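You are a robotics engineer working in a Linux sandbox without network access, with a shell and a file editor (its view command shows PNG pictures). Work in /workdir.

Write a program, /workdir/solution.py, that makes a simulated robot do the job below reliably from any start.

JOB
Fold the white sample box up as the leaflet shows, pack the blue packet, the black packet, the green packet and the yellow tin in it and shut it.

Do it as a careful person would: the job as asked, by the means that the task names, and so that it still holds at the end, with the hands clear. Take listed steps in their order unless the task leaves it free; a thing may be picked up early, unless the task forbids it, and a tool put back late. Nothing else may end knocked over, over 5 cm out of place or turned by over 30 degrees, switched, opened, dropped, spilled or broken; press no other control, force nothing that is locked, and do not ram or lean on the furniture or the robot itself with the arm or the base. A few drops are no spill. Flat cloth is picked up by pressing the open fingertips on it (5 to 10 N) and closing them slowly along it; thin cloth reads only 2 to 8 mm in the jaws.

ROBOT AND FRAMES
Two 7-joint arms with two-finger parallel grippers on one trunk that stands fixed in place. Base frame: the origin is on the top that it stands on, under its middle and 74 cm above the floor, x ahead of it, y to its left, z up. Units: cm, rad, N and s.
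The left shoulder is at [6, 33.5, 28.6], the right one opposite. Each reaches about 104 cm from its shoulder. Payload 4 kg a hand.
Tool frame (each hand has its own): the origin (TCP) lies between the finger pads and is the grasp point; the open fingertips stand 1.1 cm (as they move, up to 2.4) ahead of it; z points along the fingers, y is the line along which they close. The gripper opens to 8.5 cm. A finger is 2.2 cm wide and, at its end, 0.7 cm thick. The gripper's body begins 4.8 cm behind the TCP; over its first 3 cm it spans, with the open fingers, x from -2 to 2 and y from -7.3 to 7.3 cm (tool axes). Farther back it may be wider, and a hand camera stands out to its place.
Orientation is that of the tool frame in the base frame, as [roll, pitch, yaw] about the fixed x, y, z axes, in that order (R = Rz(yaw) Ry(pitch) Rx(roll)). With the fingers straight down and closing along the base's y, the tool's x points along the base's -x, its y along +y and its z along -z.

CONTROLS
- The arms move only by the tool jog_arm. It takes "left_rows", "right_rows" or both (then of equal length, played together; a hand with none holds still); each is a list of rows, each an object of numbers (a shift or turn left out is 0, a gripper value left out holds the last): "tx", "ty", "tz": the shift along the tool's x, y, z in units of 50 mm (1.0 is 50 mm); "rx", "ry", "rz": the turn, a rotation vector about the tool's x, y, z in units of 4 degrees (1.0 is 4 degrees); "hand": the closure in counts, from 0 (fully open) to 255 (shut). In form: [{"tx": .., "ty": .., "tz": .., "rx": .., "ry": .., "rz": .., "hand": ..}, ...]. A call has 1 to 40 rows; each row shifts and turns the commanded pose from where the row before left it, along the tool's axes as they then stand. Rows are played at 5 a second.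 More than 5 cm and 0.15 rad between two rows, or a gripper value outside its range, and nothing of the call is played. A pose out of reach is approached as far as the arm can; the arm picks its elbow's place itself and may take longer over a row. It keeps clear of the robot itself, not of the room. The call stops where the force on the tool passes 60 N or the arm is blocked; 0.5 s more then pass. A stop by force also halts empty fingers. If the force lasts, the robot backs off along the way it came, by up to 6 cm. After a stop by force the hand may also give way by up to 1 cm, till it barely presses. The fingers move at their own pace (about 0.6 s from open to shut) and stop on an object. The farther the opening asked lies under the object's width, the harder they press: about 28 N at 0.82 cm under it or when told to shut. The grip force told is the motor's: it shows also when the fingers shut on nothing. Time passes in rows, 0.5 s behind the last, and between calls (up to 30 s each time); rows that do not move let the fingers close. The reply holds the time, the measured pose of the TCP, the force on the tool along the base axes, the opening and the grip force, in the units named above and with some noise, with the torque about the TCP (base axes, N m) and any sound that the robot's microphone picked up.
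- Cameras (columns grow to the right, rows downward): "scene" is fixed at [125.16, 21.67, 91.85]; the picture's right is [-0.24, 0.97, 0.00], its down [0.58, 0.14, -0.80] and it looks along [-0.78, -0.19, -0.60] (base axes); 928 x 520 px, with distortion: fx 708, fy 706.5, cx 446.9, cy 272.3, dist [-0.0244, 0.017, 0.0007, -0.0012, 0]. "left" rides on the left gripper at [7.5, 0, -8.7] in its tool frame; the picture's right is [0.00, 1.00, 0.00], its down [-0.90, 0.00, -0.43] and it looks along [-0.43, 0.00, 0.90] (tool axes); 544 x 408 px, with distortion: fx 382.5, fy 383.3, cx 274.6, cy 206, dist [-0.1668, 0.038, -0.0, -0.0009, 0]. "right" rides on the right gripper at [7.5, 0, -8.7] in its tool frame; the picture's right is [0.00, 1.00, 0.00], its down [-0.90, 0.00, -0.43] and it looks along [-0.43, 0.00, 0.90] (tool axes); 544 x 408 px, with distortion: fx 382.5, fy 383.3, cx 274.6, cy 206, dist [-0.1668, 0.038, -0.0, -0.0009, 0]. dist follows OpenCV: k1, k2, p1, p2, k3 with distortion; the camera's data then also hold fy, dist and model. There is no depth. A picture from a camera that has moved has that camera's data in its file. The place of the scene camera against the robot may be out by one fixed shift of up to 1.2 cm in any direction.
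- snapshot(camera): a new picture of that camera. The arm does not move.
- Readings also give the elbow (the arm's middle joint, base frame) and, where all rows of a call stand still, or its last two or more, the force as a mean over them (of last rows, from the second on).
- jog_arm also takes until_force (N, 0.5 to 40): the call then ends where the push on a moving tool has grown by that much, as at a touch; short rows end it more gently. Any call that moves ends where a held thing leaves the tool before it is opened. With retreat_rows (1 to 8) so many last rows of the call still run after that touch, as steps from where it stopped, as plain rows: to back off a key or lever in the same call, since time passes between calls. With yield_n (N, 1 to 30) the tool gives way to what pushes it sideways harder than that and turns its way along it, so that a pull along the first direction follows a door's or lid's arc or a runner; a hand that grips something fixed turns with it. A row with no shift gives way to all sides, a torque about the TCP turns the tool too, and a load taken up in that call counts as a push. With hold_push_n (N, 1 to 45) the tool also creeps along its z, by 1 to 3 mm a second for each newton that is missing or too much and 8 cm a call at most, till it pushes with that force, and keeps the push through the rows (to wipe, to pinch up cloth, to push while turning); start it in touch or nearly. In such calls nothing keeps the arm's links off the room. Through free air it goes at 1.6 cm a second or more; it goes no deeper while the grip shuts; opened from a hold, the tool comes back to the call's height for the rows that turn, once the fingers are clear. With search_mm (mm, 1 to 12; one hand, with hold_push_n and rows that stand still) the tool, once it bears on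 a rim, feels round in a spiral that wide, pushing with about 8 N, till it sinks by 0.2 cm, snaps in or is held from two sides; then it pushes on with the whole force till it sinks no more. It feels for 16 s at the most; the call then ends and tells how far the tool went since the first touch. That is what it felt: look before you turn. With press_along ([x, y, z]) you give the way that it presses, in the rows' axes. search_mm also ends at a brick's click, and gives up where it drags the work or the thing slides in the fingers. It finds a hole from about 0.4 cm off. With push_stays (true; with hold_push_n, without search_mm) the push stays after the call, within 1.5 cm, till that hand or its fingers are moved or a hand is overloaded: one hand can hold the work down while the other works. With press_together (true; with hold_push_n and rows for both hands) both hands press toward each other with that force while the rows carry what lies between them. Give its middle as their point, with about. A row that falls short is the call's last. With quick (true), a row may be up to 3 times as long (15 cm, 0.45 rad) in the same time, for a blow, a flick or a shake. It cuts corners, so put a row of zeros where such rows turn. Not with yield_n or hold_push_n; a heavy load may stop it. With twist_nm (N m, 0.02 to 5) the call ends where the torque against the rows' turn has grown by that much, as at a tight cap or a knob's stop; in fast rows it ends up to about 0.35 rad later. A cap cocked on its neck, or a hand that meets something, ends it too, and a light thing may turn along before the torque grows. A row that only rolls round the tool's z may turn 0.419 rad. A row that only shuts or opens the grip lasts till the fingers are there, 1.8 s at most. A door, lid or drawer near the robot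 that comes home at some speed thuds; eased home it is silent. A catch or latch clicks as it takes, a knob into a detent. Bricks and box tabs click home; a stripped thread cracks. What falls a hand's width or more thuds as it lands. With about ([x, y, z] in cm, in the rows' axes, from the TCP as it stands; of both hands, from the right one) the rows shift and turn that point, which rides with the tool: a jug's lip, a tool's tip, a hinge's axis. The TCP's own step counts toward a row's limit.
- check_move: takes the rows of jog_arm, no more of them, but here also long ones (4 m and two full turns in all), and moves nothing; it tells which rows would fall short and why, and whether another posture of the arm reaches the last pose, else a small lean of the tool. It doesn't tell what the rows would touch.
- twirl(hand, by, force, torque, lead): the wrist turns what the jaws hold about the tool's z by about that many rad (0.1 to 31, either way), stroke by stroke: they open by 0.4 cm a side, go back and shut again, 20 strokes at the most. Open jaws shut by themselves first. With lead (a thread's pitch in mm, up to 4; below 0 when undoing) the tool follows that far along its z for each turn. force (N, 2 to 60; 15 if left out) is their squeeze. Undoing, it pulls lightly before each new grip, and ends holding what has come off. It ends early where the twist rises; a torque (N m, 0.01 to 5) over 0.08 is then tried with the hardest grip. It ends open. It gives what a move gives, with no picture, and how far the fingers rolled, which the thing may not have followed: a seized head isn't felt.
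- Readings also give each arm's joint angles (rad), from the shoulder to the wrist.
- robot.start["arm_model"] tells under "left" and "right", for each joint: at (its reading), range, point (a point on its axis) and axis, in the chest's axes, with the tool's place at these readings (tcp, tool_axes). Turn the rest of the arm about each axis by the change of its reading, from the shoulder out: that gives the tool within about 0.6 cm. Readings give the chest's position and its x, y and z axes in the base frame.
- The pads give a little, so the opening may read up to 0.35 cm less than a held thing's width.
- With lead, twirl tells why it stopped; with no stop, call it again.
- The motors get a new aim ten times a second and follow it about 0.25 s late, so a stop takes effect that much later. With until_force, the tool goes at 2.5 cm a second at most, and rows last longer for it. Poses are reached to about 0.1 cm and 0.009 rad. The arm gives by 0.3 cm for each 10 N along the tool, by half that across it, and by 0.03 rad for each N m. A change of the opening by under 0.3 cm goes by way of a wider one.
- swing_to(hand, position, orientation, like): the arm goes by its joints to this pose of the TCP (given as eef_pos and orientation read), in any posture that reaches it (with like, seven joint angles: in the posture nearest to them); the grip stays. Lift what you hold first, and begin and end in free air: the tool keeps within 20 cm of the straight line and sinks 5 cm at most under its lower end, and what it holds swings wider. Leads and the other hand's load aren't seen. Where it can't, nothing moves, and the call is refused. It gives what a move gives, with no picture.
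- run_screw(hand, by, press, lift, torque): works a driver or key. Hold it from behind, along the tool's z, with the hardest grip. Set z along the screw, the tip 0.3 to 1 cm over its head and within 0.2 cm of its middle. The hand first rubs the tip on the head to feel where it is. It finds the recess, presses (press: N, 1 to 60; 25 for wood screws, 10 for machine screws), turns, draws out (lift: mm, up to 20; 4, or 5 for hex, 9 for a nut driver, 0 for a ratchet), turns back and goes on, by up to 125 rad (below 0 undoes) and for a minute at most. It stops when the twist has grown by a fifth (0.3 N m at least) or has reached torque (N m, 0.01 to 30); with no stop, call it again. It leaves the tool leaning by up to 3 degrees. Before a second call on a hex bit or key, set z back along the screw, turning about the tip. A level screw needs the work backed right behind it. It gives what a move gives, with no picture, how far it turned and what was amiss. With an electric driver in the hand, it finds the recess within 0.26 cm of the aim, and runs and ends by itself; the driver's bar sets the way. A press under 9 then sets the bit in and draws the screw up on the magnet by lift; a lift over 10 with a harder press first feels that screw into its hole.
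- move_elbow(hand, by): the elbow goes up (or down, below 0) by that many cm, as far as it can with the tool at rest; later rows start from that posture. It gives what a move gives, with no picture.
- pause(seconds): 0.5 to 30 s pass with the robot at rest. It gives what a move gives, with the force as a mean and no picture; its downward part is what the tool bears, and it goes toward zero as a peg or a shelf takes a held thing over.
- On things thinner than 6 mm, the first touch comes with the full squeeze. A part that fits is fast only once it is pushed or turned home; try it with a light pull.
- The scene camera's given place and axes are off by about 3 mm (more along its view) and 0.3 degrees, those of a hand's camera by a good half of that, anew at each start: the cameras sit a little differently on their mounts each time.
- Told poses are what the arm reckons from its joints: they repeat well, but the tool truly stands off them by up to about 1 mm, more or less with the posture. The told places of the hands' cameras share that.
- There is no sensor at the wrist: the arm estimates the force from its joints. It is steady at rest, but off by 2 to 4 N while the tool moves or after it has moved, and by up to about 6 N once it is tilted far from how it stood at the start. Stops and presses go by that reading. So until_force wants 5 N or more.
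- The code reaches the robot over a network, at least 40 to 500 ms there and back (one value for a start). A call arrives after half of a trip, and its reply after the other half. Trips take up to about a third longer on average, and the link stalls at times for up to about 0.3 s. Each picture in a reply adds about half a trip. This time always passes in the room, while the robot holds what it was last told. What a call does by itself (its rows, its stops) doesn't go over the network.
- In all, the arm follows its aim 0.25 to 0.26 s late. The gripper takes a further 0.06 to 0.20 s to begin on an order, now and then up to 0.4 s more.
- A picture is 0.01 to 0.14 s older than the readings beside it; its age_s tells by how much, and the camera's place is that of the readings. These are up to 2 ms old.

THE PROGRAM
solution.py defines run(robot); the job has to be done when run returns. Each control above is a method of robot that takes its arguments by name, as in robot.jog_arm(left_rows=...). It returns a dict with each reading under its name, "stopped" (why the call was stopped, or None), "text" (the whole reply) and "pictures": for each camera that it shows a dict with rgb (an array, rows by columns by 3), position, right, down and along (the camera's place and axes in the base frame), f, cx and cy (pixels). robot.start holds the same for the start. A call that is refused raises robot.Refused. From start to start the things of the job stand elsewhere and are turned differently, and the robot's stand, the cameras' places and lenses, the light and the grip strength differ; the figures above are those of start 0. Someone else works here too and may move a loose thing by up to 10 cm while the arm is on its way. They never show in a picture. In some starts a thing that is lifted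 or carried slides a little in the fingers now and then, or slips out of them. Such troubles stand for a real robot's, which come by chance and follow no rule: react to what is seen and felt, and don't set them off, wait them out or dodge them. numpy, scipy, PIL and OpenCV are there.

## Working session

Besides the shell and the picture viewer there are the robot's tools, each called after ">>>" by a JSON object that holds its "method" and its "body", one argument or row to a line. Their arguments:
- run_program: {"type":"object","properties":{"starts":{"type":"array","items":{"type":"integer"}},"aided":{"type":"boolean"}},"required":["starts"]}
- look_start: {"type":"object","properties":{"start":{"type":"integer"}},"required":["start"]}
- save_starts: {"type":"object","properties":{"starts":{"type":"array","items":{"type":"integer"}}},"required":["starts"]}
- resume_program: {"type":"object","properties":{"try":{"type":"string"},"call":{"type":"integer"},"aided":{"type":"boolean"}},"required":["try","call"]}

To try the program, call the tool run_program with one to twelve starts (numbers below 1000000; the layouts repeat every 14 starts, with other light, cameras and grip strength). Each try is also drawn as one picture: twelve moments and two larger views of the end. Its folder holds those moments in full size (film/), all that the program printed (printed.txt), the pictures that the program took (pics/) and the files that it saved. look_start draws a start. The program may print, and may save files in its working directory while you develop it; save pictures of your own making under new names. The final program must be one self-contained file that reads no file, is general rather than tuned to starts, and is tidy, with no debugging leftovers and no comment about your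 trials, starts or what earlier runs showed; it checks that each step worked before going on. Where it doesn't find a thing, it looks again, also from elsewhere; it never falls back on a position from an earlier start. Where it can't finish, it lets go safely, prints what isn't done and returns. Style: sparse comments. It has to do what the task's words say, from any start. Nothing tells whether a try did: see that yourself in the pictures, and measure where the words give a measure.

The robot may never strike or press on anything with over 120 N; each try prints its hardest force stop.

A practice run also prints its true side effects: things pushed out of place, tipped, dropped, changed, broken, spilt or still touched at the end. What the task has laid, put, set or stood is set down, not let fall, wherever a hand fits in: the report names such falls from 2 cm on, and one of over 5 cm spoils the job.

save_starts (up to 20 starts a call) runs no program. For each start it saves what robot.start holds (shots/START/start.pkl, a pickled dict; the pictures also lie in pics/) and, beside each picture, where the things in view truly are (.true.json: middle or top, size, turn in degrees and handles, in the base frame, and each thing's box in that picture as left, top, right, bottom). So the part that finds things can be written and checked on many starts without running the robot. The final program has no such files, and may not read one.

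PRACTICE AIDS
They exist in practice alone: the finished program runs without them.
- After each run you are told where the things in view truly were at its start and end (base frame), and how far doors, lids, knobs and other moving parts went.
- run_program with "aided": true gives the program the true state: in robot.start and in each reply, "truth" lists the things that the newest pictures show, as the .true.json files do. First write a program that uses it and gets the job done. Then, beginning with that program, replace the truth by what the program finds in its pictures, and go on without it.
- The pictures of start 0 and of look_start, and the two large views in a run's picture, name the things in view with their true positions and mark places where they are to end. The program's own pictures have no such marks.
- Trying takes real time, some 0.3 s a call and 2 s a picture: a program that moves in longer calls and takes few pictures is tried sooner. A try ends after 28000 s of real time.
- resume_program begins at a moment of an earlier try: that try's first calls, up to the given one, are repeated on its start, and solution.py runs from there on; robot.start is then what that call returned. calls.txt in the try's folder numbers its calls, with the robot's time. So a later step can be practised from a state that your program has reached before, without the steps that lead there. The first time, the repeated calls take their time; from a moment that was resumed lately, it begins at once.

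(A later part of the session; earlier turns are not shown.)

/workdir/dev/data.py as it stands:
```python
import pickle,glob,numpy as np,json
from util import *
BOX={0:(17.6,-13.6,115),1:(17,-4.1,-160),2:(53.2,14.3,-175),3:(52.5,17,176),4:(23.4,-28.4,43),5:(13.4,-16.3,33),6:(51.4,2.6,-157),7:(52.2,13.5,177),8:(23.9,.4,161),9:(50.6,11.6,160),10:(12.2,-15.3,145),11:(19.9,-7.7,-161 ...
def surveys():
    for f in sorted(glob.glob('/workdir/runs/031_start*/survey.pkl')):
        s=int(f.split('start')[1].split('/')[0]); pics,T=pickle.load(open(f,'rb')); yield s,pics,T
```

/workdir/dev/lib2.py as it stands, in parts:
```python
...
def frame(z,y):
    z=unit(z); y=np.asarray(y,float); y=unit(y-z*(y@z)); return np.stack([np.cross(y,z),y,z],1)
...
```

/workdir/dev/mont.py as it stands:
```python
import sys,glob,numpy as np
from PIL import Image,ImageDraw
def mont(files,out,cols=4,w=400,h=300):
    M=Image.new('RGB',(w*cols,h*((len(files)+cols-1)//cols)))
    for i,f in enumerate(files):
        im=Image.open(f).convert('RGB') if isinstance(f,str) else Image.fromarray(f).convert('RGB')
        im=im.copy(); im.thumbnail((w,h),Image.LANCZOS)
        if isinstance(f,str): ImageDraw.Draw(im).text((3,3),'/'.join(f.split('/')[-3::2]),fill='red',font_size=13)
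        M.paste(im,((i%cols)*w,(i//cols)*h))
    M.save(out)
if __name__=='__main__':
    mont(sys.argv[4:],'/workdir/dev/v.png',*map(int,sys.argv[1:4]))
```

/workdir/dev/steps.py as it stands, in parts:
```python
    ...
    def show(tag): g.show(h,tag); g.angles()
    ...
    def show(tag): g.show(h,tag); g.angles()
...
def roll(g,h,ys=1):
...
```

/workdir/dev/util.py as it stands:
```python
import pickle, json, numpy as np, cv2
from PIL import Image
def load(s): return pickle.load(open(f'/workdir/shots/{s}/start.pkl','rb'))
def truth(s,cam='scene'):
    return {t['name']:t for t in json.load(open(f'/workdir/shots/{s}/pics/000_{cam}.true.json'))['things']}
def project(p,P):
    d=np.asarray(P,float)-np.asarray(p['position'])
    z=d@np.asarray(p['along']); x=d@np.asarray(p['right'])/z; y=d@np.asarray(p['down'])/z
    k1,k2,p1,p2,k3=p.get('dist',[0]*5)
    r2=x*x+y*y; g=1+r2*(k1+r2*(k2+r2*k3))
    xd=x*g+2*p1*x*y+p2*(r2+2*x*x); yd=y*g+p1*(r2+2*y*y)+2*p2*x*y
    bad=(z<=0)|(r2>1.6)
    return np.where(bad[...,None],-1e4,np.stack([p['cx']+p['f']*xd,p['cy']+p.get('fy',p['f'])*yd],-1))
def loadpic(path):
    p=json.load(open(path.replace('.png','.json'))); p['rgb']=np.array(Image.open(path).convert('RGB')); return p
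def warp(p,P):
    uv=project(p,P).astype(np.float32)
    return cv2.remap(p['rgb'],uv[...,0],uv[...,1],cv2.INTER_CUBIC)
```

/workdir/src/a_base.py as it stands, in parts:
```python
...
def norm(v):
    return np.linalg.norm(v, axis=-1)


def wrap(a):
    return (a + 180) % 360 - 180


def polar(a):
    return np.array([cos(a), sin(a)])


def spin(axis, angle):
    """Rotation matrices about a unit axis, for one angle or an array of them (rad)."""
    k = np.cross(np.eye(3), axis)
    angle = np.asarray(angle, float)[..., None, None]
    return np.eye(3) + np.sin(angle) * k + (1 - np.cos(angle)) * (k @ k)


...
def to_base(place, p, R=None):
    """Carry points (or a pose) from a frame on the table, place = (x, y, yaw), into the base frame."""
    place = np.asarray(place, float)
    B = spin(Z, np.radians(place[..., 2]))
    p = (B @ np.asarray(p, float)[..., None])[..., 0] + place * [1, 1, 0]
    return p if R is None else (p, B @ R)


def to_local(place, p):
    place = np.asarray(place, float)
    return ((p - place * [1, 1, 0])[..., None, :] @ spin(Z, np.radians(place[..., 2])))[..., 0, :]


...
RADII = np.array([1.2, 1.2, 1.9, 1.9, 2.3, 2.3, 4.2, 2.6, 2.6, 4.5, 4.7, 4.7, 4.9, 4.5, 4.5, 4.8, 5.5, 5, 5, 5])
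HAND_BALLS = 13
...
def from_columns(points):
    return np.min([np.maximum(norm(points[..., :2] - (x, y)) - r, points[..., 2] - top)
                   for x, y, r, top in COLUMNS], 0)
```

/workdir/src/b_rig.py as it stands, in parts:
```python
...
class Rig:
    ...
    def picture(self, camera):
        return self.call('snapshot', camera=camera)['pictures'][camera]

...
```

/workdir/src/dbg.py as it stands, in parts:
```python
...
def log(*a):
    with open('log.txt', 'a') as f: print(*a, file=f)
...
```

```bash
cd /workdir/src; cat > c_model.py <<'E'

# ---------------------------------------------------------------- the box and the things

# The box's frame: origin in the middle of its floor, x across, -y to the front wall, +y to the lid.
CARD = .3
SIGNS = (-1, 1)


def strip(y0, y1, half):
    return [(-half, y0), (half, y0), (half, y1), (-half, y1)]


def mirrored(outline, sx, sy=1):
    return [(sx * x, sy * y) for x, y in outline]


# name: parent, direction away from the hinge, the hinge's distance along it, outline on the flat blank
PANELS = {
    'floor': (None, Y, 0, strip(-7.66, 7.66, 8.65)),
    'front': ('floor', -Y, 7.66, strip(-7.66, -12.78, 8.79)),
    'top': ('front', -Y, 12.78, strip(-12.78, -13.43, 8.4)),
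    'inner': ('top', -Y, 13.43, strip(-13.43, -18.45, 8.15)),
    'back': ('floor', Y, 7.66, strip(7.66, 12.77, 8.7)),
    'lid': ('back', Y, 12.77, strip(12.77, 27.04, 8.19)),
    'flap': ('lid', Y, 27.04, [(-7.7, 27.04), (7.7, 27.04), (7.7, 29.4), (6.5, 31.25), (-6.5, 31.25), (-7.7, 29.4)]),
    **{('side', s): ('floor', s * X, 8.65, mirrored([(8.65, -7.35), (13.74, -7.35), (13.74, 7.35), (8.65, 7.35)], s))
       for s in SIGNS},
    **{('ear', s, t): (('side', s), t * Y, 7.33,
                       mirrored([(8.95, 7.33), (13.55, 7.33), (13.55, 11.3), (12.55, 13.26), (8.95, 13.26)], s, t))
       for s in SIGNS for t in SIGNS},
    **{('wing', s): ('lid', s * X, 8.19, mirrored([(8.19, 13.4), (9.2, 13.6), (10.4, 14.8), (11.5, 16.3), (12.4, 18),
                                                    (12.4, 24.6), (8.19, 26.3)], s)) for s in SIGNS},
}
# name: length, width, height
THINGS = {'blue packet': (7, 3.6, 1.9), 'black packet': (6.6, 3, 1.7), 'green packet': (5.2, 4, 1.9),
          'yellow tin': (4.8, 4.8, 1.8)}
SLOTS = {'blue packet': (-3.2, -2.4), 'black packet': (3.4, 3.4), 'green packet': (3.1, -3.3), 'yellow tin': (-2.7, 4.3)}


def panels(angles):
    """Each panel's mid-plane outline and inner normal in the box's frame."""
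    frames, out = {None: (np.eye(3), np.zeros(3))}, {}
    for name, (parent, away, distance, outline) in PANELS.items():
        R, t = frames[parent]
        hinge, Q = away * distance + CARD / 2 * Z, spin(np.cross(away, Z), np.radians(angles.get(name, 0)))
        R, t = frames[name] = R @ Q, t + R @ (hinge - Q @ hinge)
        out[name] = np.c_[outline, np.full(len(outline), CARD / 2)] @ R.T + t, R[:, 2]
    return out


def footprint(name):
    a, b = np.array(THINGS[name][:2]) / 2
    if 'tin' in name:
        return np.array([a * polar(t) for t in range(0, 360, 20)])
    return np.array([(-a, -b), (a, -b), (a, b), (-a, b)])


def solid(name, place):
    outline = footprint(name)
    return to_base(place, np.concatenate([np.c_[outline, np.full(len(outline), z)] for z in (0, THINGS[name][2])]))

E
cat > d_vision.py <<'E'

# ---------------------------------------------------------------- seeing

GRID_ORIGIN, GRID_SHAPE = np.array([-30., -90.]), (130, 180)
GROUND = np.dstack([*(np.indices(GRID_SHAPE) + GRID_ORIGIN[:, None, None]), np.zeros(GRID_SHAPE)])


def ramp(value, start, end):
    return np.clip((value - start) / (end - start), 0, 1)


def fill(mask, outline):
    cv2.fillConvexPoly(mask, np.round(np.clip(outline, -2e4, 2e4) * 16).astype(np.int32), 1, cv2.LINE_8, 4)


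def grow(mask, by):
    return ndimage.distance_transform_edt(~mask) <= by if mask.any() else mask


def on_grid(outlines):
    mask = np.zeros(GRID_SHAPE, np.uint8)
    for outline in outlines:
        fill(mask, cv2.convexHull((outline[:, :2] - GRID_ORIGIN)[:, ::-1].astype(np.float32))[:, 0])
    return mask > 0


def from_grid(grid, points):
    return ndimage.map_coordinates(grid, np.moveaxis(points[..., :2] - GRID_ORIGIN, -1, 0), order=1, mode='nearest')


class View:
    """An undistorted picture with the robot masked out and its colours measured against white."""

    def __init__(self, camera, picture, bodies, room=None):
        self.camera, self.eye = camera, np.array(picture['position'], float)
        self.axes = np.array([picture[k] for k in ('right', 'down', 'along')], float)
        rgb = cv2.GaussianBlur(np.asarray(picture['rgb'], np.float32), (0, 0), .8)
        self.shape = rgb.shape[:2]
        self.centre, self.f = np.array([picture['cx'], picture['cy']]), picture['f'] * .94
        lens = [np.array([[fx, 0, self.centre[0]], [0, fy, self.centre[1]], [0, 0, 1]])
                for fx, fy in ((picture['f'], picture.get('fy', picture['f'])), (self.f, self.f))]
        rgb = cv2.undistort(rgb, lens[0], np.array(picture.get('dist', [0] * 5), float), None, lens[1])
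        self.bright = rgb.max(-1)
        self.chroma = np.log((rgb[..., ::2] + 6) / (rgb[..., 1:2] + 6))
        self.valid = ndimage.binary_erosion(self.bright > 0, iterations=2) & ~self.robot_mask(bodies)
        self.open = self.valid & ~room.hides(self) if room else self.valid

    def robot_mask(self, bodies):
        mask = np.zeros(self.shape, np.uint8)
        for hand, centres in bodies.items():
            count = 6 if hand == self.camera else len(RADII)
            for centre, radius in zip(centres[:count], RADII):
                depth = (centre - self.eye) @ self.axes[2]
                if depth > radius + 1:
                    cv2.circle(mask, tuple(int(c) for c in self.project(centre)),
                               int(self.f * (radius + (hand != self.camera) * 1.5) / depth), 1, -1)
        return mask > 0

    def balance(self, white, level, wood):
        """warm is 0 on card and 1 on the table top; tint is the colour across that direction."""
        self.level = level
        relative = (self.chroma - white) / (wood @ wood)
        self.warm, self.tint = relative @ wood, relative @ [-wood[1], wood[0]]
        self.lit = ramp(self.bright / level, .2, .35)
        off_white = np.hypot(np.maximum(self.warm, -.5 * self.warm), .7 * self.tint)
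        self.card = ((1 - 2 * ramp(off_white, .3, .7)) * self.lit * self.open).astype(np.float32)
        self.table = (self.warm > .5) & (self.warm < 2.2) & (abs(self.tint) < .6) & (self.lit > .5) & self.valid

    def project(self, points):
        d = (points - self.eye) @ self.axes.T
        return self.centre + self.f * d[..., :2] / np.maximum(d[..., 2:], .5)

    def sample(self, image, points):
        uv = self.project(points).astype(np.float32)
        return cv2.remap(image.astype(np.float32), uv[..., 0], uv[..., 1], cv2.INTER_LINEAR)

    def draw(self, outlines):
        mask = np.zeros(self.shape, np.uint8)
        for outline in outlines:
            fill(mask, self.project(outline))
        return mask

    def box_mask(self, place, shape):
        eye = to_local(place, self.eye)
        return self.draw(to_base(place, mid + normal * CARD / 2 * np.sign((eye - mid[0]) @ normal))
                         for mid, normal in shape.values())

    def thing_mask(self, name, place):
        mask = np.zeros(self.shape, np.uint8)
        fill(mask, cv2.convexHull(self.project(solid(name, place)).astype(np.float32))[:, 0])
        return mask

    def colour(self, name):
        """How well each pixel has the colour of a thing, 0 to 1."""
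        warm, tint = self.warm, self.tint
        if 'blue' in name:
            likeness = ramp(-warm, .6, 1.3) * ramp(warm / np.minimum(tint, -.01), .9, 1.5)
        elif 'green' in name:
            likeness = ramp(-tint, .6, 1.2) * ramp(-warm / np.maximum(-tint, .01), -.35, -.15) * ramp(warm - tint, 0, .3)
        elif 'yellow' in name:
            likeness = ramp(warm, 1.7, 2.3) * ramp(tint / np.maximum(warm, .01), -1.15, -.9) * ramp(-tint, .3, .6)
        else:
            return ramp(self.bright / self.level, .62, .42) * ramp(np.hypot(warm, tint), .9, .6) * self.valid
        return likeness * ramp(self.bright / self.level, .12, .22) * self.valid


def guess_white(views):
    """The most neutral of a camera's bright colours, and its brightness."""
    chroma = np.concatenate([v.chroma[v.valid][::7] for v in views])
    bright = np.concatenate([v.bright[v.valid][::7] for v in views])
    white = np.array([.01, -.04])
    neutral = norm(chroma - white) < .15
    level = np.percentile(bright[neutral], 90)
    for radius in (.11, .09, .07, .06, .05):
        near = (norm(chroma - white) < radius) & (bright > .7 * level)
        white = np.median(chroma[near], 0) if near.sum() > 30 else white
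    return white, level


def climb(score, start, steps, rounds):
    """Pattern search with halving steps."""
    at, steps = np.array(start, float), np.array(steps, float)
    best = score(at)
    for _ in range(rounds):
        for _ in range(8):
            before = best
            for move in np.r_[np.diag(steps), -np.diag(steps)]:
                value = score(at + move) if move.any() else best
                if value > best:
                    at, best = at + move, value
            if best == before:
                break
        steps /= 2
    return at, best


def overlap(image, mask):
    return cv2.mean(image, mask)[0] * cv2.countNonZero(mask)


def search(evidence, outlines, yaws, rim):
    """Per grid cell, the best match of a shape against its rim, and the yaw of that match."""
    half = int(max(norm(o[:, :2]).max() for o in outlines) + rim) + 2
    scores = []
    for yaw in yaws:
        mask = np.zeros((8 * half + 4, 8 * half + 4), np.uint8)
        for outline in outlines:
            fill(mask, to_base((half + .375, half + .375, yaw), outline)[:, 1::-1] * 4)
        ring = grow(mask > 0, 4 * rim) & (mask == 0)
        kernel = cv2.resize((mask / mask.sum() - ring / ring.sum()), (2 * half + 1,) * 2, interpolation=cv2.INTER_AREA)
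        scores.append(cv2.filter2D(evidence.astype(float), -1, 16 * kernel, borderType=cv2.BORDER_CONSTANT))
    return np.max(scores, 0), np.array(yaws)[np.argmax(scores, 0)]


def peaks(scores, yaws, count, spacing):
    scores = scores.copy()
    for _ in range(count):
        cell = np.unravel_index(scores.argmax(), GRID_SHAPE)
        yield np.r_[GROUND[cell][:2], yaws[cell]]
        scores[norm(GROUND - GROUND[cell]) < spacing] = -9


def mosaic(views, image, height):
    seen = sum(v.sample(v.valid, GROUND + height * Z) for v in views)
    return sum(v.sample(image(v), GROUND + height * Z) for v in views) / (seen + .3)


def weight(view, place):
    """Makes pixel counts comparable between views; the hands' cameras are the better calibrated."""
    return (norm(view.eye - place * [1, 1, 0]) / view.f) ** 2 * (.15 if view.camera == 'scene' else 1)


def box_score(views, place, shape):
    return sum(weight(v, views[0].focus) * overlap(v.card, v.box_mask(place, shape)) for v in views)


def fit_box(views, place, angles, loose=(), step=1.):
    """Fits the box's silhouette: its place, and the angles of the hinges named in loose."""
    weights = [weight(v, place) for v in views]
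    angles, expected = dict(angles), angles

    def score(at, shape):
        return sum(w * overlap(v.card, v.box_mask(at, shape)) for v, w in zip(views, weights))

    def slide(at, first, rounds):
        shape = panels(angles)
        middle = np.mean([mid.mean(0) for mid, _ in shape.values()], 0) * [1, 1, 0]

        def placed(move):
            return np.r_[(to_base(at, middle + [*move[:2], 0]) - to_base((0, 0, at[2] + move[2]), middle))[:2],
                         at[2] + move[2]]
        return placed(climb(lambda move: score(placed(move), shape), (0, 0, 0), first * np.array([1, 1, 3]), rounds)[0])

    place = slide(place, step, int(np.log2(step / .05)) + 1)
    for name in loose:
        def rate(a):
            return score(place, panels({**angles, name: a})) - .02 * abs(a - expected.get(name, 0))
        angles[name] = max(range(0, 106, 7), key=rate)
        angles[name] = max(angles[name] + np.arange(-4, 5, 2), key=rate)
    return slide(place, .2, 3) if loose else place, angles


def box_match(views, place, angles):
    """Share of the outline that the pictures confirm, and the area of card that they show."""
    shape, good, total, area = panels(angles), 0, 1e-6, 0
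    for v in views:
        mask, w = v.box_mask(place, shape) > 0, weight(v, place)
        px = v.f / norm(v.eye - place * [1, 1, 0])
        inside, outside = grow(~mask, 1.5 * px) & ~grow(~mask, .3 * px), grow(mask, 1.5 * px) & ~grow(mask, .3 * px)
        votes = np.r_[v.card[inside], -v.card[outside]]
        good, total, area = good + w * votes[votes > 0].sum(), total + w * abs(votes).sum(), area + w * (v.card[mask] > 0).sum()
    return good / total, area


def find_blank(views):
    shape = panels({})
    scores, yaws = search(mosaic(views, lambda v: v.card, CARD), [mid for mid, _ in shape.values()], range(0, 360, 5), 3)
    fits = [fit_box(views, place, {})[0] for place in peaks(scores, yaws, 3, 6)]
    return max(fits, key=lambda place: box_match(views, place, {})[0])


def thing_evidence(view, name, box):
    """Positive on the thing's colour and on glare, negative on table, box and other colours."""
    colour = view.colour(name)
    grey = ramp(np.hypot(np.maximum(view.warm, -.5 * view.warm), view.tint), .6, .35) * view.valid
    glare = grey * ~grow(view.box_mask(box[0], panels(box[1])) > 0, 2)
    plain = view.valid * ramp(view.bright / view.level, .12, .25)
    return np.maximum(colour, .4 * glare) - plain * (1 - np.maximum(colour, glare)), colour


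def fit_thing(views, name, place, box, step=.8):
    """Returns the fitted place and how well shape and colour agree, 0 to 1."""
    place = np.array(place, float)
    views = [v for v in views if v.sample(v.valid, solid(name, place)[None]).mean() > .85]
    if not views:
        return place, 0
    maps = [thing_evidence(v, name, box) for v in views]
    images, weights = [m[0].astype(np.float32) for m in maps], [weight(v, place) for v in views]

    def score(at):
        return sum(w * overlap(image, v.thing_mask(name, at)) for v, image, w in zip(views, images, weights))
    turns = (0,) if 'tin' in name else (0, 45, 90, 135)
    place = max((climb(score, place + [0, 0, t], (step, step, 12 * ('tin' not in name)), 2) for t in turns),
                key=lambda fit: fit[1])[0]
    place = climb(score, place, (.2, .2, 3 * ('tin' not in name)), 3)[0]
    marks = []
    for v, (image, colour) in zip(views, maps):
        mask, px = v.thing_mask(name, place) > 0, v.f / norm(v.eye - place * [1, 1, 0])
        ring = grow(mask, 1.2 * px) & ~grow(mask, .4 * px)
        marks.append(((image[mask] > 0).mean() - (image[ring] > .2).mean(), colour[mask].mean()))
    shape, colour = np.average(marks, 0, weights)
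    return place, shape * ramp(colour, 0, .25)


def find_thing(views, name, box, where):
    """The best match for a thing among the grid cells in where."""
    def image(v):
        evidence, colour = thing_evidence(v, name, box)
        return np.maximum(evidence, 0) * .5 + colour
    scores, yaws = search(mosaic(views, image, 1.2), [solid(name, np.zeros(3))[:len(footprint(name))]],
                          range(0, 180, 30), 2)
    return max((fit_thing(views, name, place, box) for place in peaks(scores - 9 * ~where, yaws, 3, 5)),
               key=lambda fit: fit[1])


class Room:
    """What stands around the work. Space is free where a camera saw table or floor through it."""
    LEVELS = np.arange(0, 29, 2.)

    def __init__(self, views, cleared):
        vivid = np.concatenate([np.arctan2(v.tint, v.warm)[v.valid & (np.hypot(v.warm, v.tint) > 2.5)] for v in views])
        hue = np.median(vivid)
        floors = [v.valid & (np.hypot(v.warm, v.tint) > 2) & (abs(np.arctan2(v.tint, v.warm) - hue) < .25) for v in views]
        bare = [ndimage.binary_erosion(ndimage.binary_closing(v.table | floor, iterations=2), iterations=2)
                for v, floor in zip(views, floors)]
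        columns = from_columns(GROUND) < 1.5
        table = sum(v.sample(v.table, GROUND) > .5 for v in views)
        floor = sum(v.sample(floor, GROUND) > .5 for v, floor in zip(views, floors))
        labels = ndimage.label(ndimage.binary_opening((table > 2 * floor) | cleared & (floor == 0), iterations=2))[0]
        top = labels == np.bincount(labels[cleared & (labels > 0)]).argmax()
        self.top = on_grid([GROUND[top]]) & (floor <= table)
        self.inland = ndimage.distance_transform_edt(self.top) - ndimage.distance_transform_edt(~self.top)
        layers = []
        for z in self.LEVELS:
            hidden = sum(v.sample(image, GROUND + z * Z) > .5 for v, image in zip(views, bare)) == 0
            if z == 0:
                hidden = ndimage.binary_opening(hidden & ~cleared & ~columns & (self.inland > -3), np.ones((2, 2)))
            else:
                hidden &= grow(layers[-1], 1.5) & ~columns & ~(cleared & (z < 9))
            layers.append(hidden)
        self.solid = np.dstack(layers)
        self.distance = ndimage.distance_transform_edt(~self.solid, sampling=(1, 1, 2))

    def free(self, points):
        """Distance to the nearest fixed thing other than the table top and the robot."""
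        index = np.concatenate([points[..., :2] - GRID_ORIGIN, points[..., 2:] / 2], -1)
        distance = ndimage.map_coordinates(self.distance, np.moveaxis(index, -1, 0), order=1, mode='nearest')
        return np.hypot(distance, np.maximum(points[..., 2] - self.LEVELS[-1], 0))

    def clearance(self, centres):
        own = from_columns(centres[..., :HAND_BALLS + 2, :]) - RADII[:HAND_BALLS + 2]
        return np.minimum((self.free(centres) - RADII).min(-1), own.min(-1))

    def hides(self, view):
        """Pixels that show a fixed thing or the robot's stand."""
        v, u = np.mgrid[3.5:view.shape[0]:8, 3.5:view.shape[1]:8]
        rays = np.dstack([(u - view.centre[0]) / view.f, (v - view.centre[1]) / view.f, 1 + 0 * u]) @ view.axes
        heights = np.arange(.5, min(view.eye[2], 60), 1.5)[:, None, None, None]
        points = view.eye + rays * (heights - view.eye[2]) / np.minimum(rays[..., 2:], -.05)
        hit = (np.minimum(self.free(points), from_columns(points)) < .8).any(0)
        return cv2.resize(hit.astype(np.uint8), view.shape[::-1], interpolation=cv2.INTER_NEAREST) > 0

E
python3 - <<'E'
s=open('d_vision.py').read()
a=s.index('def box_score'); b=s.index('def fit_box'); open('d_vision.py','w').write(s[:a]+s[b:])
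E
cd ../dev; cat > t.py <<'E'
for f in 'a_base c_model d_vision'.split(): exec(open(f'../src/{f}.py').read())
from data import *
from mont import mont
import time,sys
np.set_printoptions(precision=2,suppress=True,linewidth=170)
ims=[]
for s,pics,T in surveys():
    t0=time.time()
    views=[View(p['cam'],p,p['bodies']) for p in pics]
    W={c:guess_white([v for v in views if v.camera==c]) for c in('scene','left','right')}
    for v in views: v.balance(*W[v.camera],np.array([.11,-.11]))
    place=find_blank(views); b=np.array(BOX[s%14]); m=box_match(views,place,{}); t1=time.time()
    e=to_local(b,place*[1,1,0])
    print(s,[W[c][0] for c in W],[int(W[c][1]) for c in W],'err',e[:2],'%.1f'%wrap(place[2]-b[2]),np.array(m),'%.1fs'%(t1-t0))
    box=(place,{}); blank=on_grid([to_base(place,mid) for mid,_ in panels({}).values()])
    room=Room(views,grow(blank,1.5)); t2=time.time(); found={}; out=[]
    for k in THINGS:
        p,q=find_thing(views,k,box,room.inland>0); found[k]=p; out.append('%s %s %.0f q%.2f'%(k[:5],p[:2]-T[k]['centre'][:2],(p[2]-T[k]['yaw']+90)%180-90 if 'tin' not in k else 0,q))
    print('    ',*out,'%.1f %.1f'%(t2-t1,time.time()-t2))
    room=Room(views,grow(blank,1.5)|grow(on_grid([solid(k,p) for k,p in found.items()]),2.5))
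    H=(room.solid*(room.LEVELS+2)).max(-1)
    im=np.where(room.top[...,None],[200,170,140],[60,120,40]).astype(np.uint8); im[blank]=255
    im[H>0]=cv2.applyColorMap((H*8).astype(np.uint8),cv2.COLORMAP_JET)[...,::-1][H>0]; im[from_columns(GROUND)<0]=0
    im[on_grid([solid(k,p) for k,p in found.items()])]=(255,0,255)
    im=cv2.resize(im[::-1,::-1],None,fx=3,fy=3,interpolation=0); cv2.putText(im,str(s),(5,25),0,.9,(255,255,0),2); ims.append(im)
    pickle.dump((room.__dict__,place,found),open(f'/tmp/room{s%14}.pkl','wb'))
mont(ims,'v.png',3,540,390)
E
python3 t.py | sed 's/array//g'
```

```text
14 [([ 0.04, -0.09], dtype=float32), ([ 0.02, -0.06], dtype=float32), ([ 0.02, -0.06], dtype=float32)] [183, 218, 194] err [-0.05  0.01] 0.2 [   0.92 8812.72] 7.9s
     blue  [0.   0.05] 1 q0.82 black [-0.05 -0.  ] -2 q0.70 green [0.05 0.  ] -0 q0.75 yello [ 0.   -0.05] 0 q0.85 0.7 7.8
15 [([ 0.01, -0.13], dtype=float32), ([ 0.07, -0.13], dtype=float32), ([ 0.04, -0.11], dtype=float32)] [248, 206, 247] err [ 0.16 -0.02] 0.4 [    0.98 11612.93] 8.4s
     blue  [-0.2  -0.05] -1 q0.86 black [  -9.2 -123.7] 15 q0.61 green [-0.15  0.1 ] -1 q0.78 yello [-0.3  -0.05] 0 q0.94 0.7 4.9
16 [([ 0.05, -0.09], dtype=float32), ([ 0.05, -0.06], dtype=float32), ([ 0.  , -0.06], dtype=float32)] [193, 171, 208] err [-0.05  0.16] -0.4 [    0.99 13080.06] 7.8s
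     blue  [-0.05  0.1 ] 0 q0.86 black [ -6.  -98.3] 50 q0.50 green [0.3  0.15] -1 q0.80 yello [-0.05  0.1 ] 0 q0.88 0.6 5.3
18 [([ 0.08, -0.09], dtype=float32), ([ 0.05, -0.07], dtype=float32), ([ 0.03, -0.04], dtype=float32)] [227, 226, 248] err [ 0.05 -0.1 ] 0.9 [   0.87 5919.31] 5.7s
     blue  [0.05 0.1 ] -2 q0.88 black [0.2 0. ] 1 q0.70 green [-0.1 -0.1] -0 q0.70 yello [0. 0.] 0 q0.73 0.5 6.4
20 [([ 0.03, -0.12], dtype=float32), ([ 0.13, -0.12], dtype=float32), ([ 0.07, -0.12], dtype=float32)] [249, 254, 250] err [ 0.   -0.07] -0.1 [    0.99 13280.02] 7.9s
     blue  [0.2 0.3] 0 q0.83 black [0.1 0.2] 4 q0.64 green [-0.   0.1] -0 q0.66 yello [-0.1   0.15] 0 q0.87 0.6 5.0
22 [([ 0.04, -0.12], dtype=float32), ([0.  , 0.05], dtype=float32), ([ 0.02, -0.05], dtype=float32)] [191, 233, 193] err [-0.33  0.1 ] -0.6 [   0.71 6647.62] 7.3s
     blue  [ 0.1 -0.1] 0 q0.78 black [-42.85 -15.55] -55 q0.13 green [-0.05  0.2 ] 2 q0.44 yello [ 0.1 -0.1] 0 q0.94 0.6 7.8
23 [([ 0.02, -0.02], dtype=float32), ([ 0.07, -0.03], dtype=float32), ([ 0.05, -0.01], dtype=float32)] [206, 180, 170] err [-0.23  0.17] 0.2 [    0.98 13823.42] 9.8s
     blue  [0.3  0.25] -1 q0.79 black [ -10.45 -103.85] -45 q0.48 green [0.  0.2] -2 q0.60 yello [0.4  0.15] 0 q0.83 0.7 6.6
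24 [([ 0.  , -0.09], dtype=float32), ([ 0.08, -0.09], dtype=float32), ([ 0.07, -0.09], dtype=float32)] [254, 254, 254] err [-0.    0.06] -0.4 [   0.95 5398.86] 10.2s
     blue  [ 0.  -0.1] 0 q0.83 black [0.   0.15] -7 q0.67 green [-0.2  0. ] 0 q0.78 yello [-0.15  0.15] 0 q0.91 0.7 6.9
25 [([ 0.05, -0.12], dtype=float32), ([ 0.06, -0.1 ], dtype=float32), ([ 0.03, -0.07], dtype=float32)] [221, 252, 238] err [-0.02  0.  ] -0.3 [    0.97 11800.7 ] 10.2s
     blue  [-0.1 -0.1] 1 q0.79 black [0.   0.15] -1 q0.67 green [-0.45  0.2 ] 1 q0.47 yello [0. 0.] 0 q0.88 0.8 8.4
26 [([ 0.05, -0.16], dtype=float32), ([ 0.06, -0.13], dtype=float32), ([ 0.09, -0.14], dtype=float32)] [202, 219, 213] err [-0.02 -0.17] 0.4 [   0.93 5045.31] 8.9s
     blue  [-0.1  0.1] 1 q0.91 black [-0.2 -0.1] -3 q0.69 green [-0.1  0. ] -2 q0.80 yello [-0.1  -0.05] 0 q0.94 0.7 7.2
27 [([ 0.05, -0.11], dtype=float32), ([ 0.03, -0.08], dtype=float32), ([ 0.03, -0.08], dtype=float32)] [220, 203, 221] err [-0.12  0.25] 0.1 [    0.96 13414.91] 10.0s
     blue  [ 0.1  -0.05] -2 q0.85 black [ 0.2  -0.15] 2 q0.78 green [0.25 0.1 ] 2 q0.79 yello [0.35 0.1 ] 0 q0.90 0.6 8.7
```

View /workdir/dev/v.png

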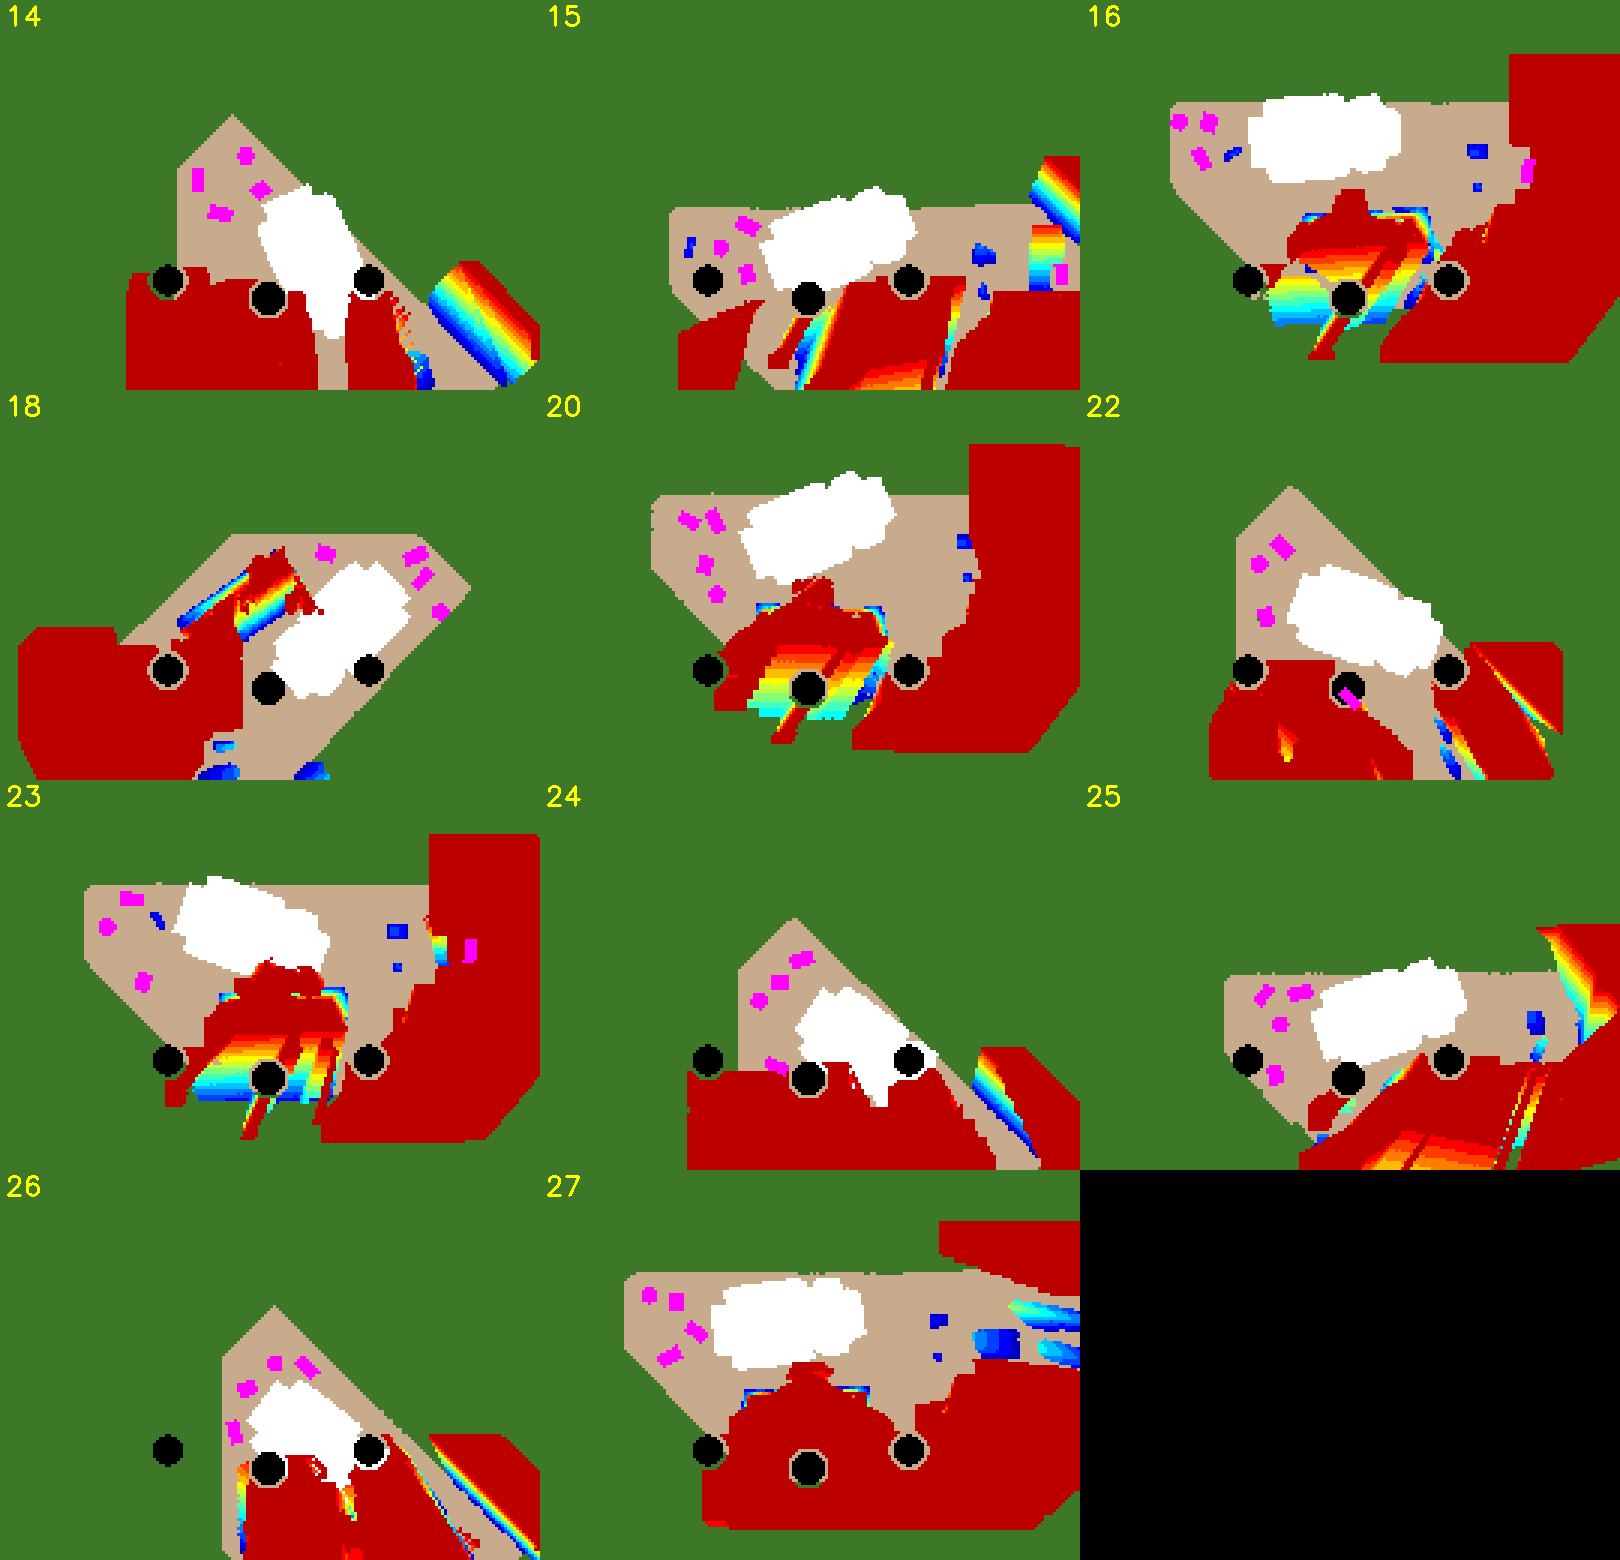

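```bash
cd /workdir/src; python3 - <<'E'
s=open('d_vision.py').read()
a=s.index('def guess_white'); b=s.index('def climb')
s=s[:a]+'''def guess_white(views):
    """A camera's white and its brightness, from the pair of colours that white things and wood make."""
    chroma = np.concatenate([v.chroma[v.valid & (v.bright > 90)][::5] for v in views])
    bright = np.concatenate([v.bright[v.valid & (v.bright > 90)][::5] for v in views])
    counts = ndimage.gaussian_filter(np.histogram2d(*chroma.T, 80, [(-.4, .4)] * 2, weights=bright ** 3)[0], 1.5)
    wood = np.roll(counts, np.round(-100 * WOOD).astype(int), (0, 1))
    white = np.array(np.unravel_index((np.sqrt(counts) * wood).argmax(), counts.shape)) / 100 - .395
    return white, np.percentile(bright[norm(chroma - white) < .06], 80)


def measure_white(views, place, white, level):
    """The same, measured on the flat blank if the camera saw enough of it."""
    masks = [ndimage.binary_erosion(v.box_mask(place, panels({})), iterations=4) & (v.card > -.5) & (v.lit > .9) & v.open
             for v in views]
    if sum(m.sum() for m in masks) < 4000:
        return white, level
    return (np.median(np.concatenate([v.chroma[m] for v, m in zip(views, masks)]), 0),
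            np.percentile(np.concatenate([v.bright[m] for v, m in zip(views, masks)]), 70))


'''+s[b:]
s=s.replace("def balance(self, white, level, wood):","def balance(self, white, level):").replace('''relative = (self.chroma - white) / (wood @ wood)
        self.warm, self.tint = relative @ wood, relative @ [-wood[1], wood[0]]''','''relative = (self.chroma - white) / (WOOD @ WOOD)
        self.warm, self.tint = relative @ WOOD, relative @ [-WOOD[1], WOOD[0]]''')
s=s.replace("GROUND = np","WOOD = np.array([.11, -.11])  # log(red/green), log(blue/green) of light wood against white\nGROUND = np")
s=s.replace('''    return max((fit_thing(views, name, place, box) for place in peaks(scores - 9 * ~where, yaws, 3, 5)),
               key=lambda fit: fit[1])''','''    remote = norm(GROUND[..., :2] - box[0][:2]) / 400
    fits = [fit_thing(views, name, place, box) for place in peaks(scores - remote - 9 * ~where, yaws, 4, 5)]
    return max(fits, key=lambda fit: fit[1] - norm(fit[0][:2] - box[0][:2]) / 300)''')
s=s.replace("def __init__(self, views, cleared):","def __init__(self, views, blank, things):\n        shape = panels({})\n        cleared = grow(on_grid([to_base(blank, mid) for mid, _ in shape.values()]), 1.5)\n        cleared |= grow(on_grid([solid(*thing) for thing in things.items()]), 2.5)")
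s=s.replace('''        bare = [ndimage.binary_erosion(ndimage.binary_closing(v.table | floor, iterations=2), iterations=2)
                for v, floor in zip(views, floors)]
''','''        bare = []
        for v, floor in zip(views, floors):
            card = v.box_mask(blank, shape) > 0
            rim = grow(card, 9) & ~grow(card, 4) & v.valid
            if (~(v.table | floor) & rim).sum() > .06 * rim.sum():
                card[:] = False
            seen = v.table | floor | card & (v.card > 0)
            bare.append(ndimage.binary_erosion(ndimage.binary_closing(seen, iterations=3), iterations=2))
''')
s=s.replace('''        self.distance = ndimage''','''        self.roomy = (ndimage.uniform_filter(layers[0] * 1., 13) < .45) & (self.inland > -1) & ~columns
        self.distance = ndimage''')
open('d_vision.py','w').write(s)
s=open('../dev/t.py').read()
s=s.replace("""    for v in views: v.balance(*W[v.camera],np.array([.11,-.11]))
    place=find_blank(views);""","""    for v in views: v.balance(*W[v.camera])
    place=find_blank(views); W0=W
    W={c:measure_white([v for v in views if v.camera==c],place,*W[c]) for c in W}
    for v in views: v.balance(*W[v.camera])
    place=fit_box(views,place,{},step=.4)[0];""").replace("[W[c][0] for c in W]","*[W[c][0]-W0[c][0] for c in W]").replace("Room(views,grow(blank,1.5));","Room(views,place,{});").replace("room.inland>0","room.roomy").replace("Room(views,grow(blank,1.5)|grow(on_grid([solid(k,p) for k,p in found.items()]),2.5))","Room(views,place,found)")
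open('../dev/t.py','w').write(s)
E
cd ../dev; python3 t.py | sed 's/array//g'
```

```text
14 [-0.  0.] [ 0. -0.] [ 0.   -0.01] [224, 200, 187] err [-0.    0.01] 0.2 [   0.92 8827.59] 10.3s
     blue  [0.   0.05] 1 q0.83 black [-0.05 -0.  ] -2 q0.70 green [0.05 0.  ] -0 q0.75 yello [ 0.   -0.05] 0 q0.85 0.8 12.4
15 [-0.  0.] [ 0.   -0.01] [-0.01  0.01] [236, 201, 240] err [ 0.16 -0.02] 0.4 [    0.98 11613.22] 10.1s
     blue  [-0.2  0. ] -2 q0.86 black [-0.1  0.2] 3 q0.55 green [-0.15  0.1 ] -1 q0.78 yello [-0.3  -0.05] 0 q0.94 1.2 16.3
16 [ 0.   -0.01] [ 0.01 -0.01] [-0.    0.01] [203, 165, 206] err [-0.01  0.16] -0.2 [    0.99 13072.2 ] 8.7s
     blue  [-0.05  0.1 ] 0 q0.86 black [ 0.  -0.1] -2 q0.78 green [0.3  0.15] -1 q0.81 yello [-0.05  0.1 ] 0 q0.88 0.9 12.9
18 [-0.03  0.01] [-0.01  0.01] [-0.   -0.01] [254, 247, 239] err [ 0.05 -0.1 ] 0.9 [   0.89 5788.63] 8.5s
     blue  [0.05 0.1 ] -2 q0.87 black [0.2 0. ] 1 q0.67 green [-0.05 -0.1 ] -0 q0.75 yello [0. 0.] 0 q0.74 1.0 11.4
20 [ 0. -0.] [-0.   -0.01] [-0.  0.] [250, 252, 239] err [-0.   -0.03] -0.1 [    0.99 13289.34] 11.3s
     blue  [0.2 0.3] 0 q0.83 black [0.1 0.2] 4 q0.65 green [-0.   0.1] -0 q0.66 yello [-0.1   0.15] 0 q0.88 1.2 12.1
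22 [0. 0.] [ 0.   -0.01] [ 0.   -0.01] [214, 236, 185] err [-0.02 -0.03] -0.1 [    0.96 11957.04] 11.4s
     blue  [ 0.1 -0.1] 0 q0.87 black [-0.1  0. ] 1 q0.74 green [0.   0.05] 0 q0.80 yello [ 0.05 -0.15] 0 q0.91 1.2 17.4
23 [-0.   -0.01] [-0.   -0.01] [-0.01  0.01] [203, 175, 167] err [-0.23  0.17] 0.2 [    0.98 13808.51] 11.2s
     blue  [0.3  0.25] -1 q0.79 black [0.3 0. ] 0 q0.73 green [0.  0.2] -2 q0.60 yello [0.4  0.15] 0 q0.83 1.1 10.6
24 [-0.02  0.06] [-0.02  0.  ] [0. 0.] [254, 254, 249] err [0.03 0.04] -0.4 [   0.95 5367.1 ] 8.9s
     blue  [0.  0.1] -1 q0.84 black [-0.15  0.1 ] -13 q0.65 green [-0.2  0. ] 0 q0.78 yello [-0.15  0.15] 0 q0.93 1.0 12.2
25 [ 0. -0.] [ 0.   -0.01] [-0.01  0.  ] [235, 235, 231] err [-0.02  0.  ] -0.3 [    0.97 11800.63] 10.5s
     blue  [-0.1 -0.1] 1 q0.79 black [0.   0.15] -1 q0.69 green [-0.3  0.2] -6 q0.53 yello [0. 0.] 0 q0.88 1.1 12.9
26 [0.   0.01] [-0.01 -0.  ] [-0. -0.] [214, 215, 203] err [-0.01 -0.17] 0.5 [   0.93 5047.61] 8.9s
     blue  [-0.1  0.1] 1 q0.93 black [-0.2 -0.1] -3 q0.69 green [-0.1  0. ] -2 q0.80 yello [-0.1  -0.05] 0 q0.94 0.9 10.1
27 [-0.01 -0.  ] [-0.   -0.01] [-0.    0.01] [229, 195, 217] err [-0.12  0.25] 0.1 [    0.96 13409.31] 11.8s
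     blue  [0.05 0.05] -2 q0.85 black [ 0.2  -0.15] 2 q0.78 green [0.25 0.1 ] 2 q0.79 yello [0.35 0.1 ] 0 q0.90 1.2 12.8<string>:254: RuntimeWarning: Mean of empty slice.
numpy/_core/_methods.py:144: RuntimeWarning: invalid value encountered in scalar divide
  ret = ret.dtype.type(ret / rcount)
```

```bash
cd /workdir; ls runs/01[4-9]_start7/pics/*_{left,right}.png runs/02[0-9]_start7/pics/*_{left,right}.png 2>/dev/null | grep -v 000_ | tr '\n' ' '; python3 dev/mont.py 3 544 408 $(ls runs/016_start7/pics/*_{left,right}.png runs/025_start7/pics/*_right.png runs/02[67]_start7/pics/*_{left,right}.png 2>/dev/null | grep -v 000_ | head -6)
```

```text
runs/015_start7/pics/141_left.png runs/016_start7/pics/149_left.png runs/017_start7/pics/166_left.png runs/019_start7/pics/179_left.png runs/020_start7/pics/186_left.png runs/021_start7/pics/201_left.png runs/022_start7/pics/206_left.png runs/023_start7/pics/189_right.png runs/023_start7/pics/192_right.png runs/023_start7/pics/193_left.png runs/023_start7/pics/195_right.png runs/023_start7/pics/197_right.png runs/024_start7/pics/212_left.png runs/025_start7/pics/214_left.png runs/025_start7/pics/218_right.png runs/027_start7/pics/326_left.png runs/027_start7/pics/336_left.png runs/027_start7/pics/346_left.png runs/027_start7/pics/355_left.png runs/028_start7/pics/303_left.png runs/028_start7/pics/313_left.png runs/028_start7/pics/323_left.png runs/028_start7/pics/333_left.png 
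```

View /workdir/dev/v.png

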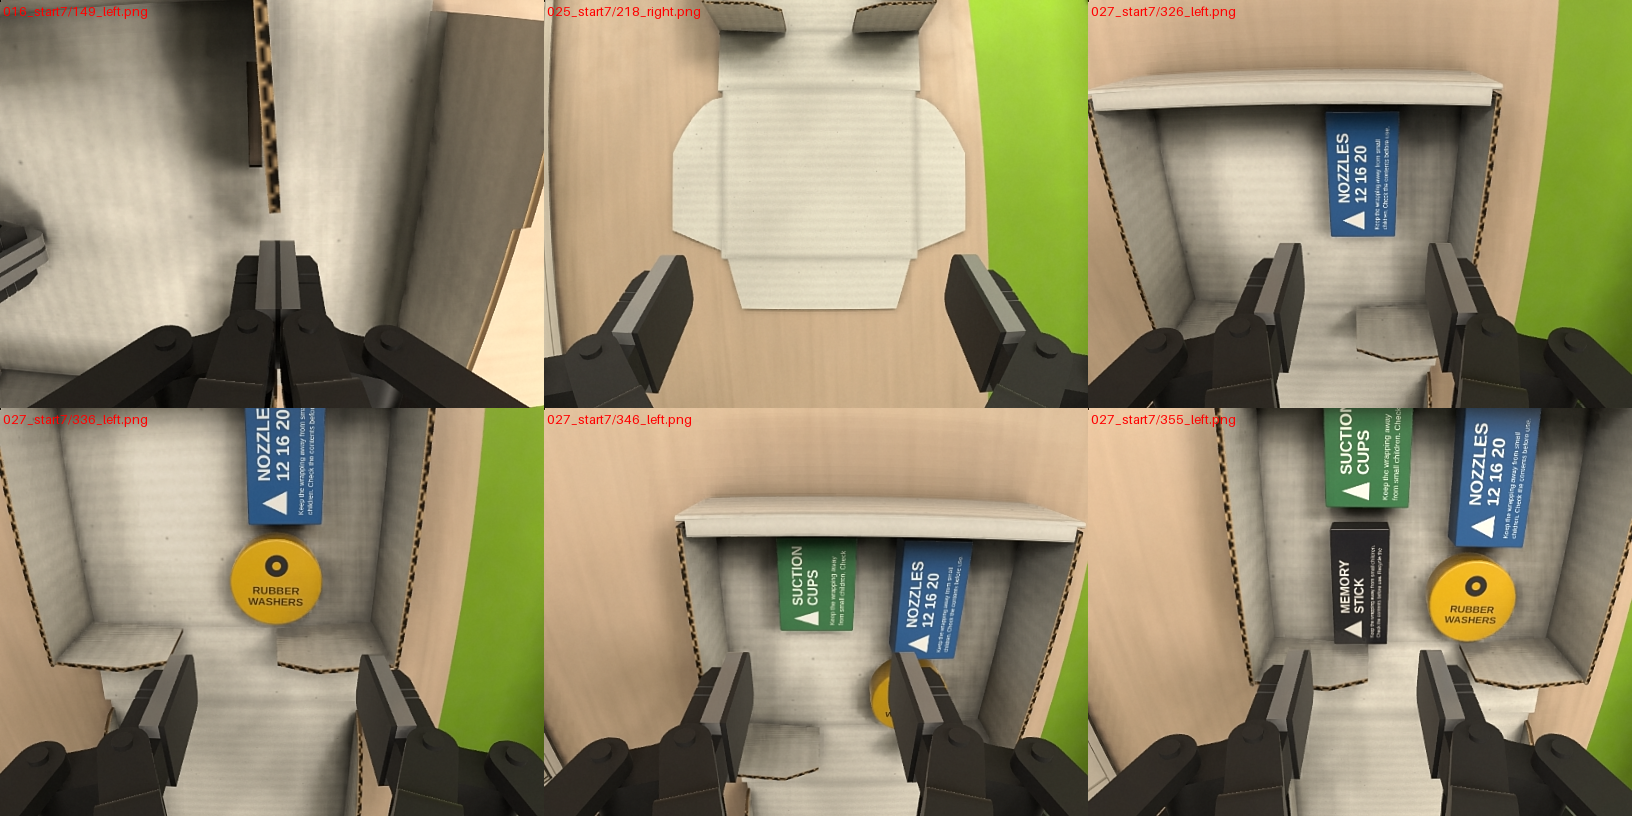

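```bash
cd /workdir; python3 - <<'E'
from PIL import Image
a=Image.open('runs/030_start4/pics/023_left.png').rotate(180).resize((816,612),Image.LANCZOS)
b=Image.open('shots/4/pics/000_scene.png').crop((60,150,370,450)).resize((632,612),Image.LANCZOS)
M=Image.new('RGB',(1448,612)); M.paste(a,(0,0)); M.paste(b,(816,0)); M.save('dev/v.png')
E
ls pics dev/*.png; ls runs/00*/pics | head -30
```

```text
dev/v.png
dev/w.png

pics:
runs/002_start7/pics:
000_left.json
000_left.png
000_right.json
000_right.png
000_scene.json
000_scene.png
003_left.json
003_left.png
006_left.json
006_left.png
008_left.json
008_left.png
010_left.json
010_left.png
012_left.json
012_left.png
016_right.json
016_right.png
018_right.json
018_right.png
020_right.json
020_right.png
023_right.json
023_right.png
025_right.json
025_right.png
059_scene.json
059_scene.png
```

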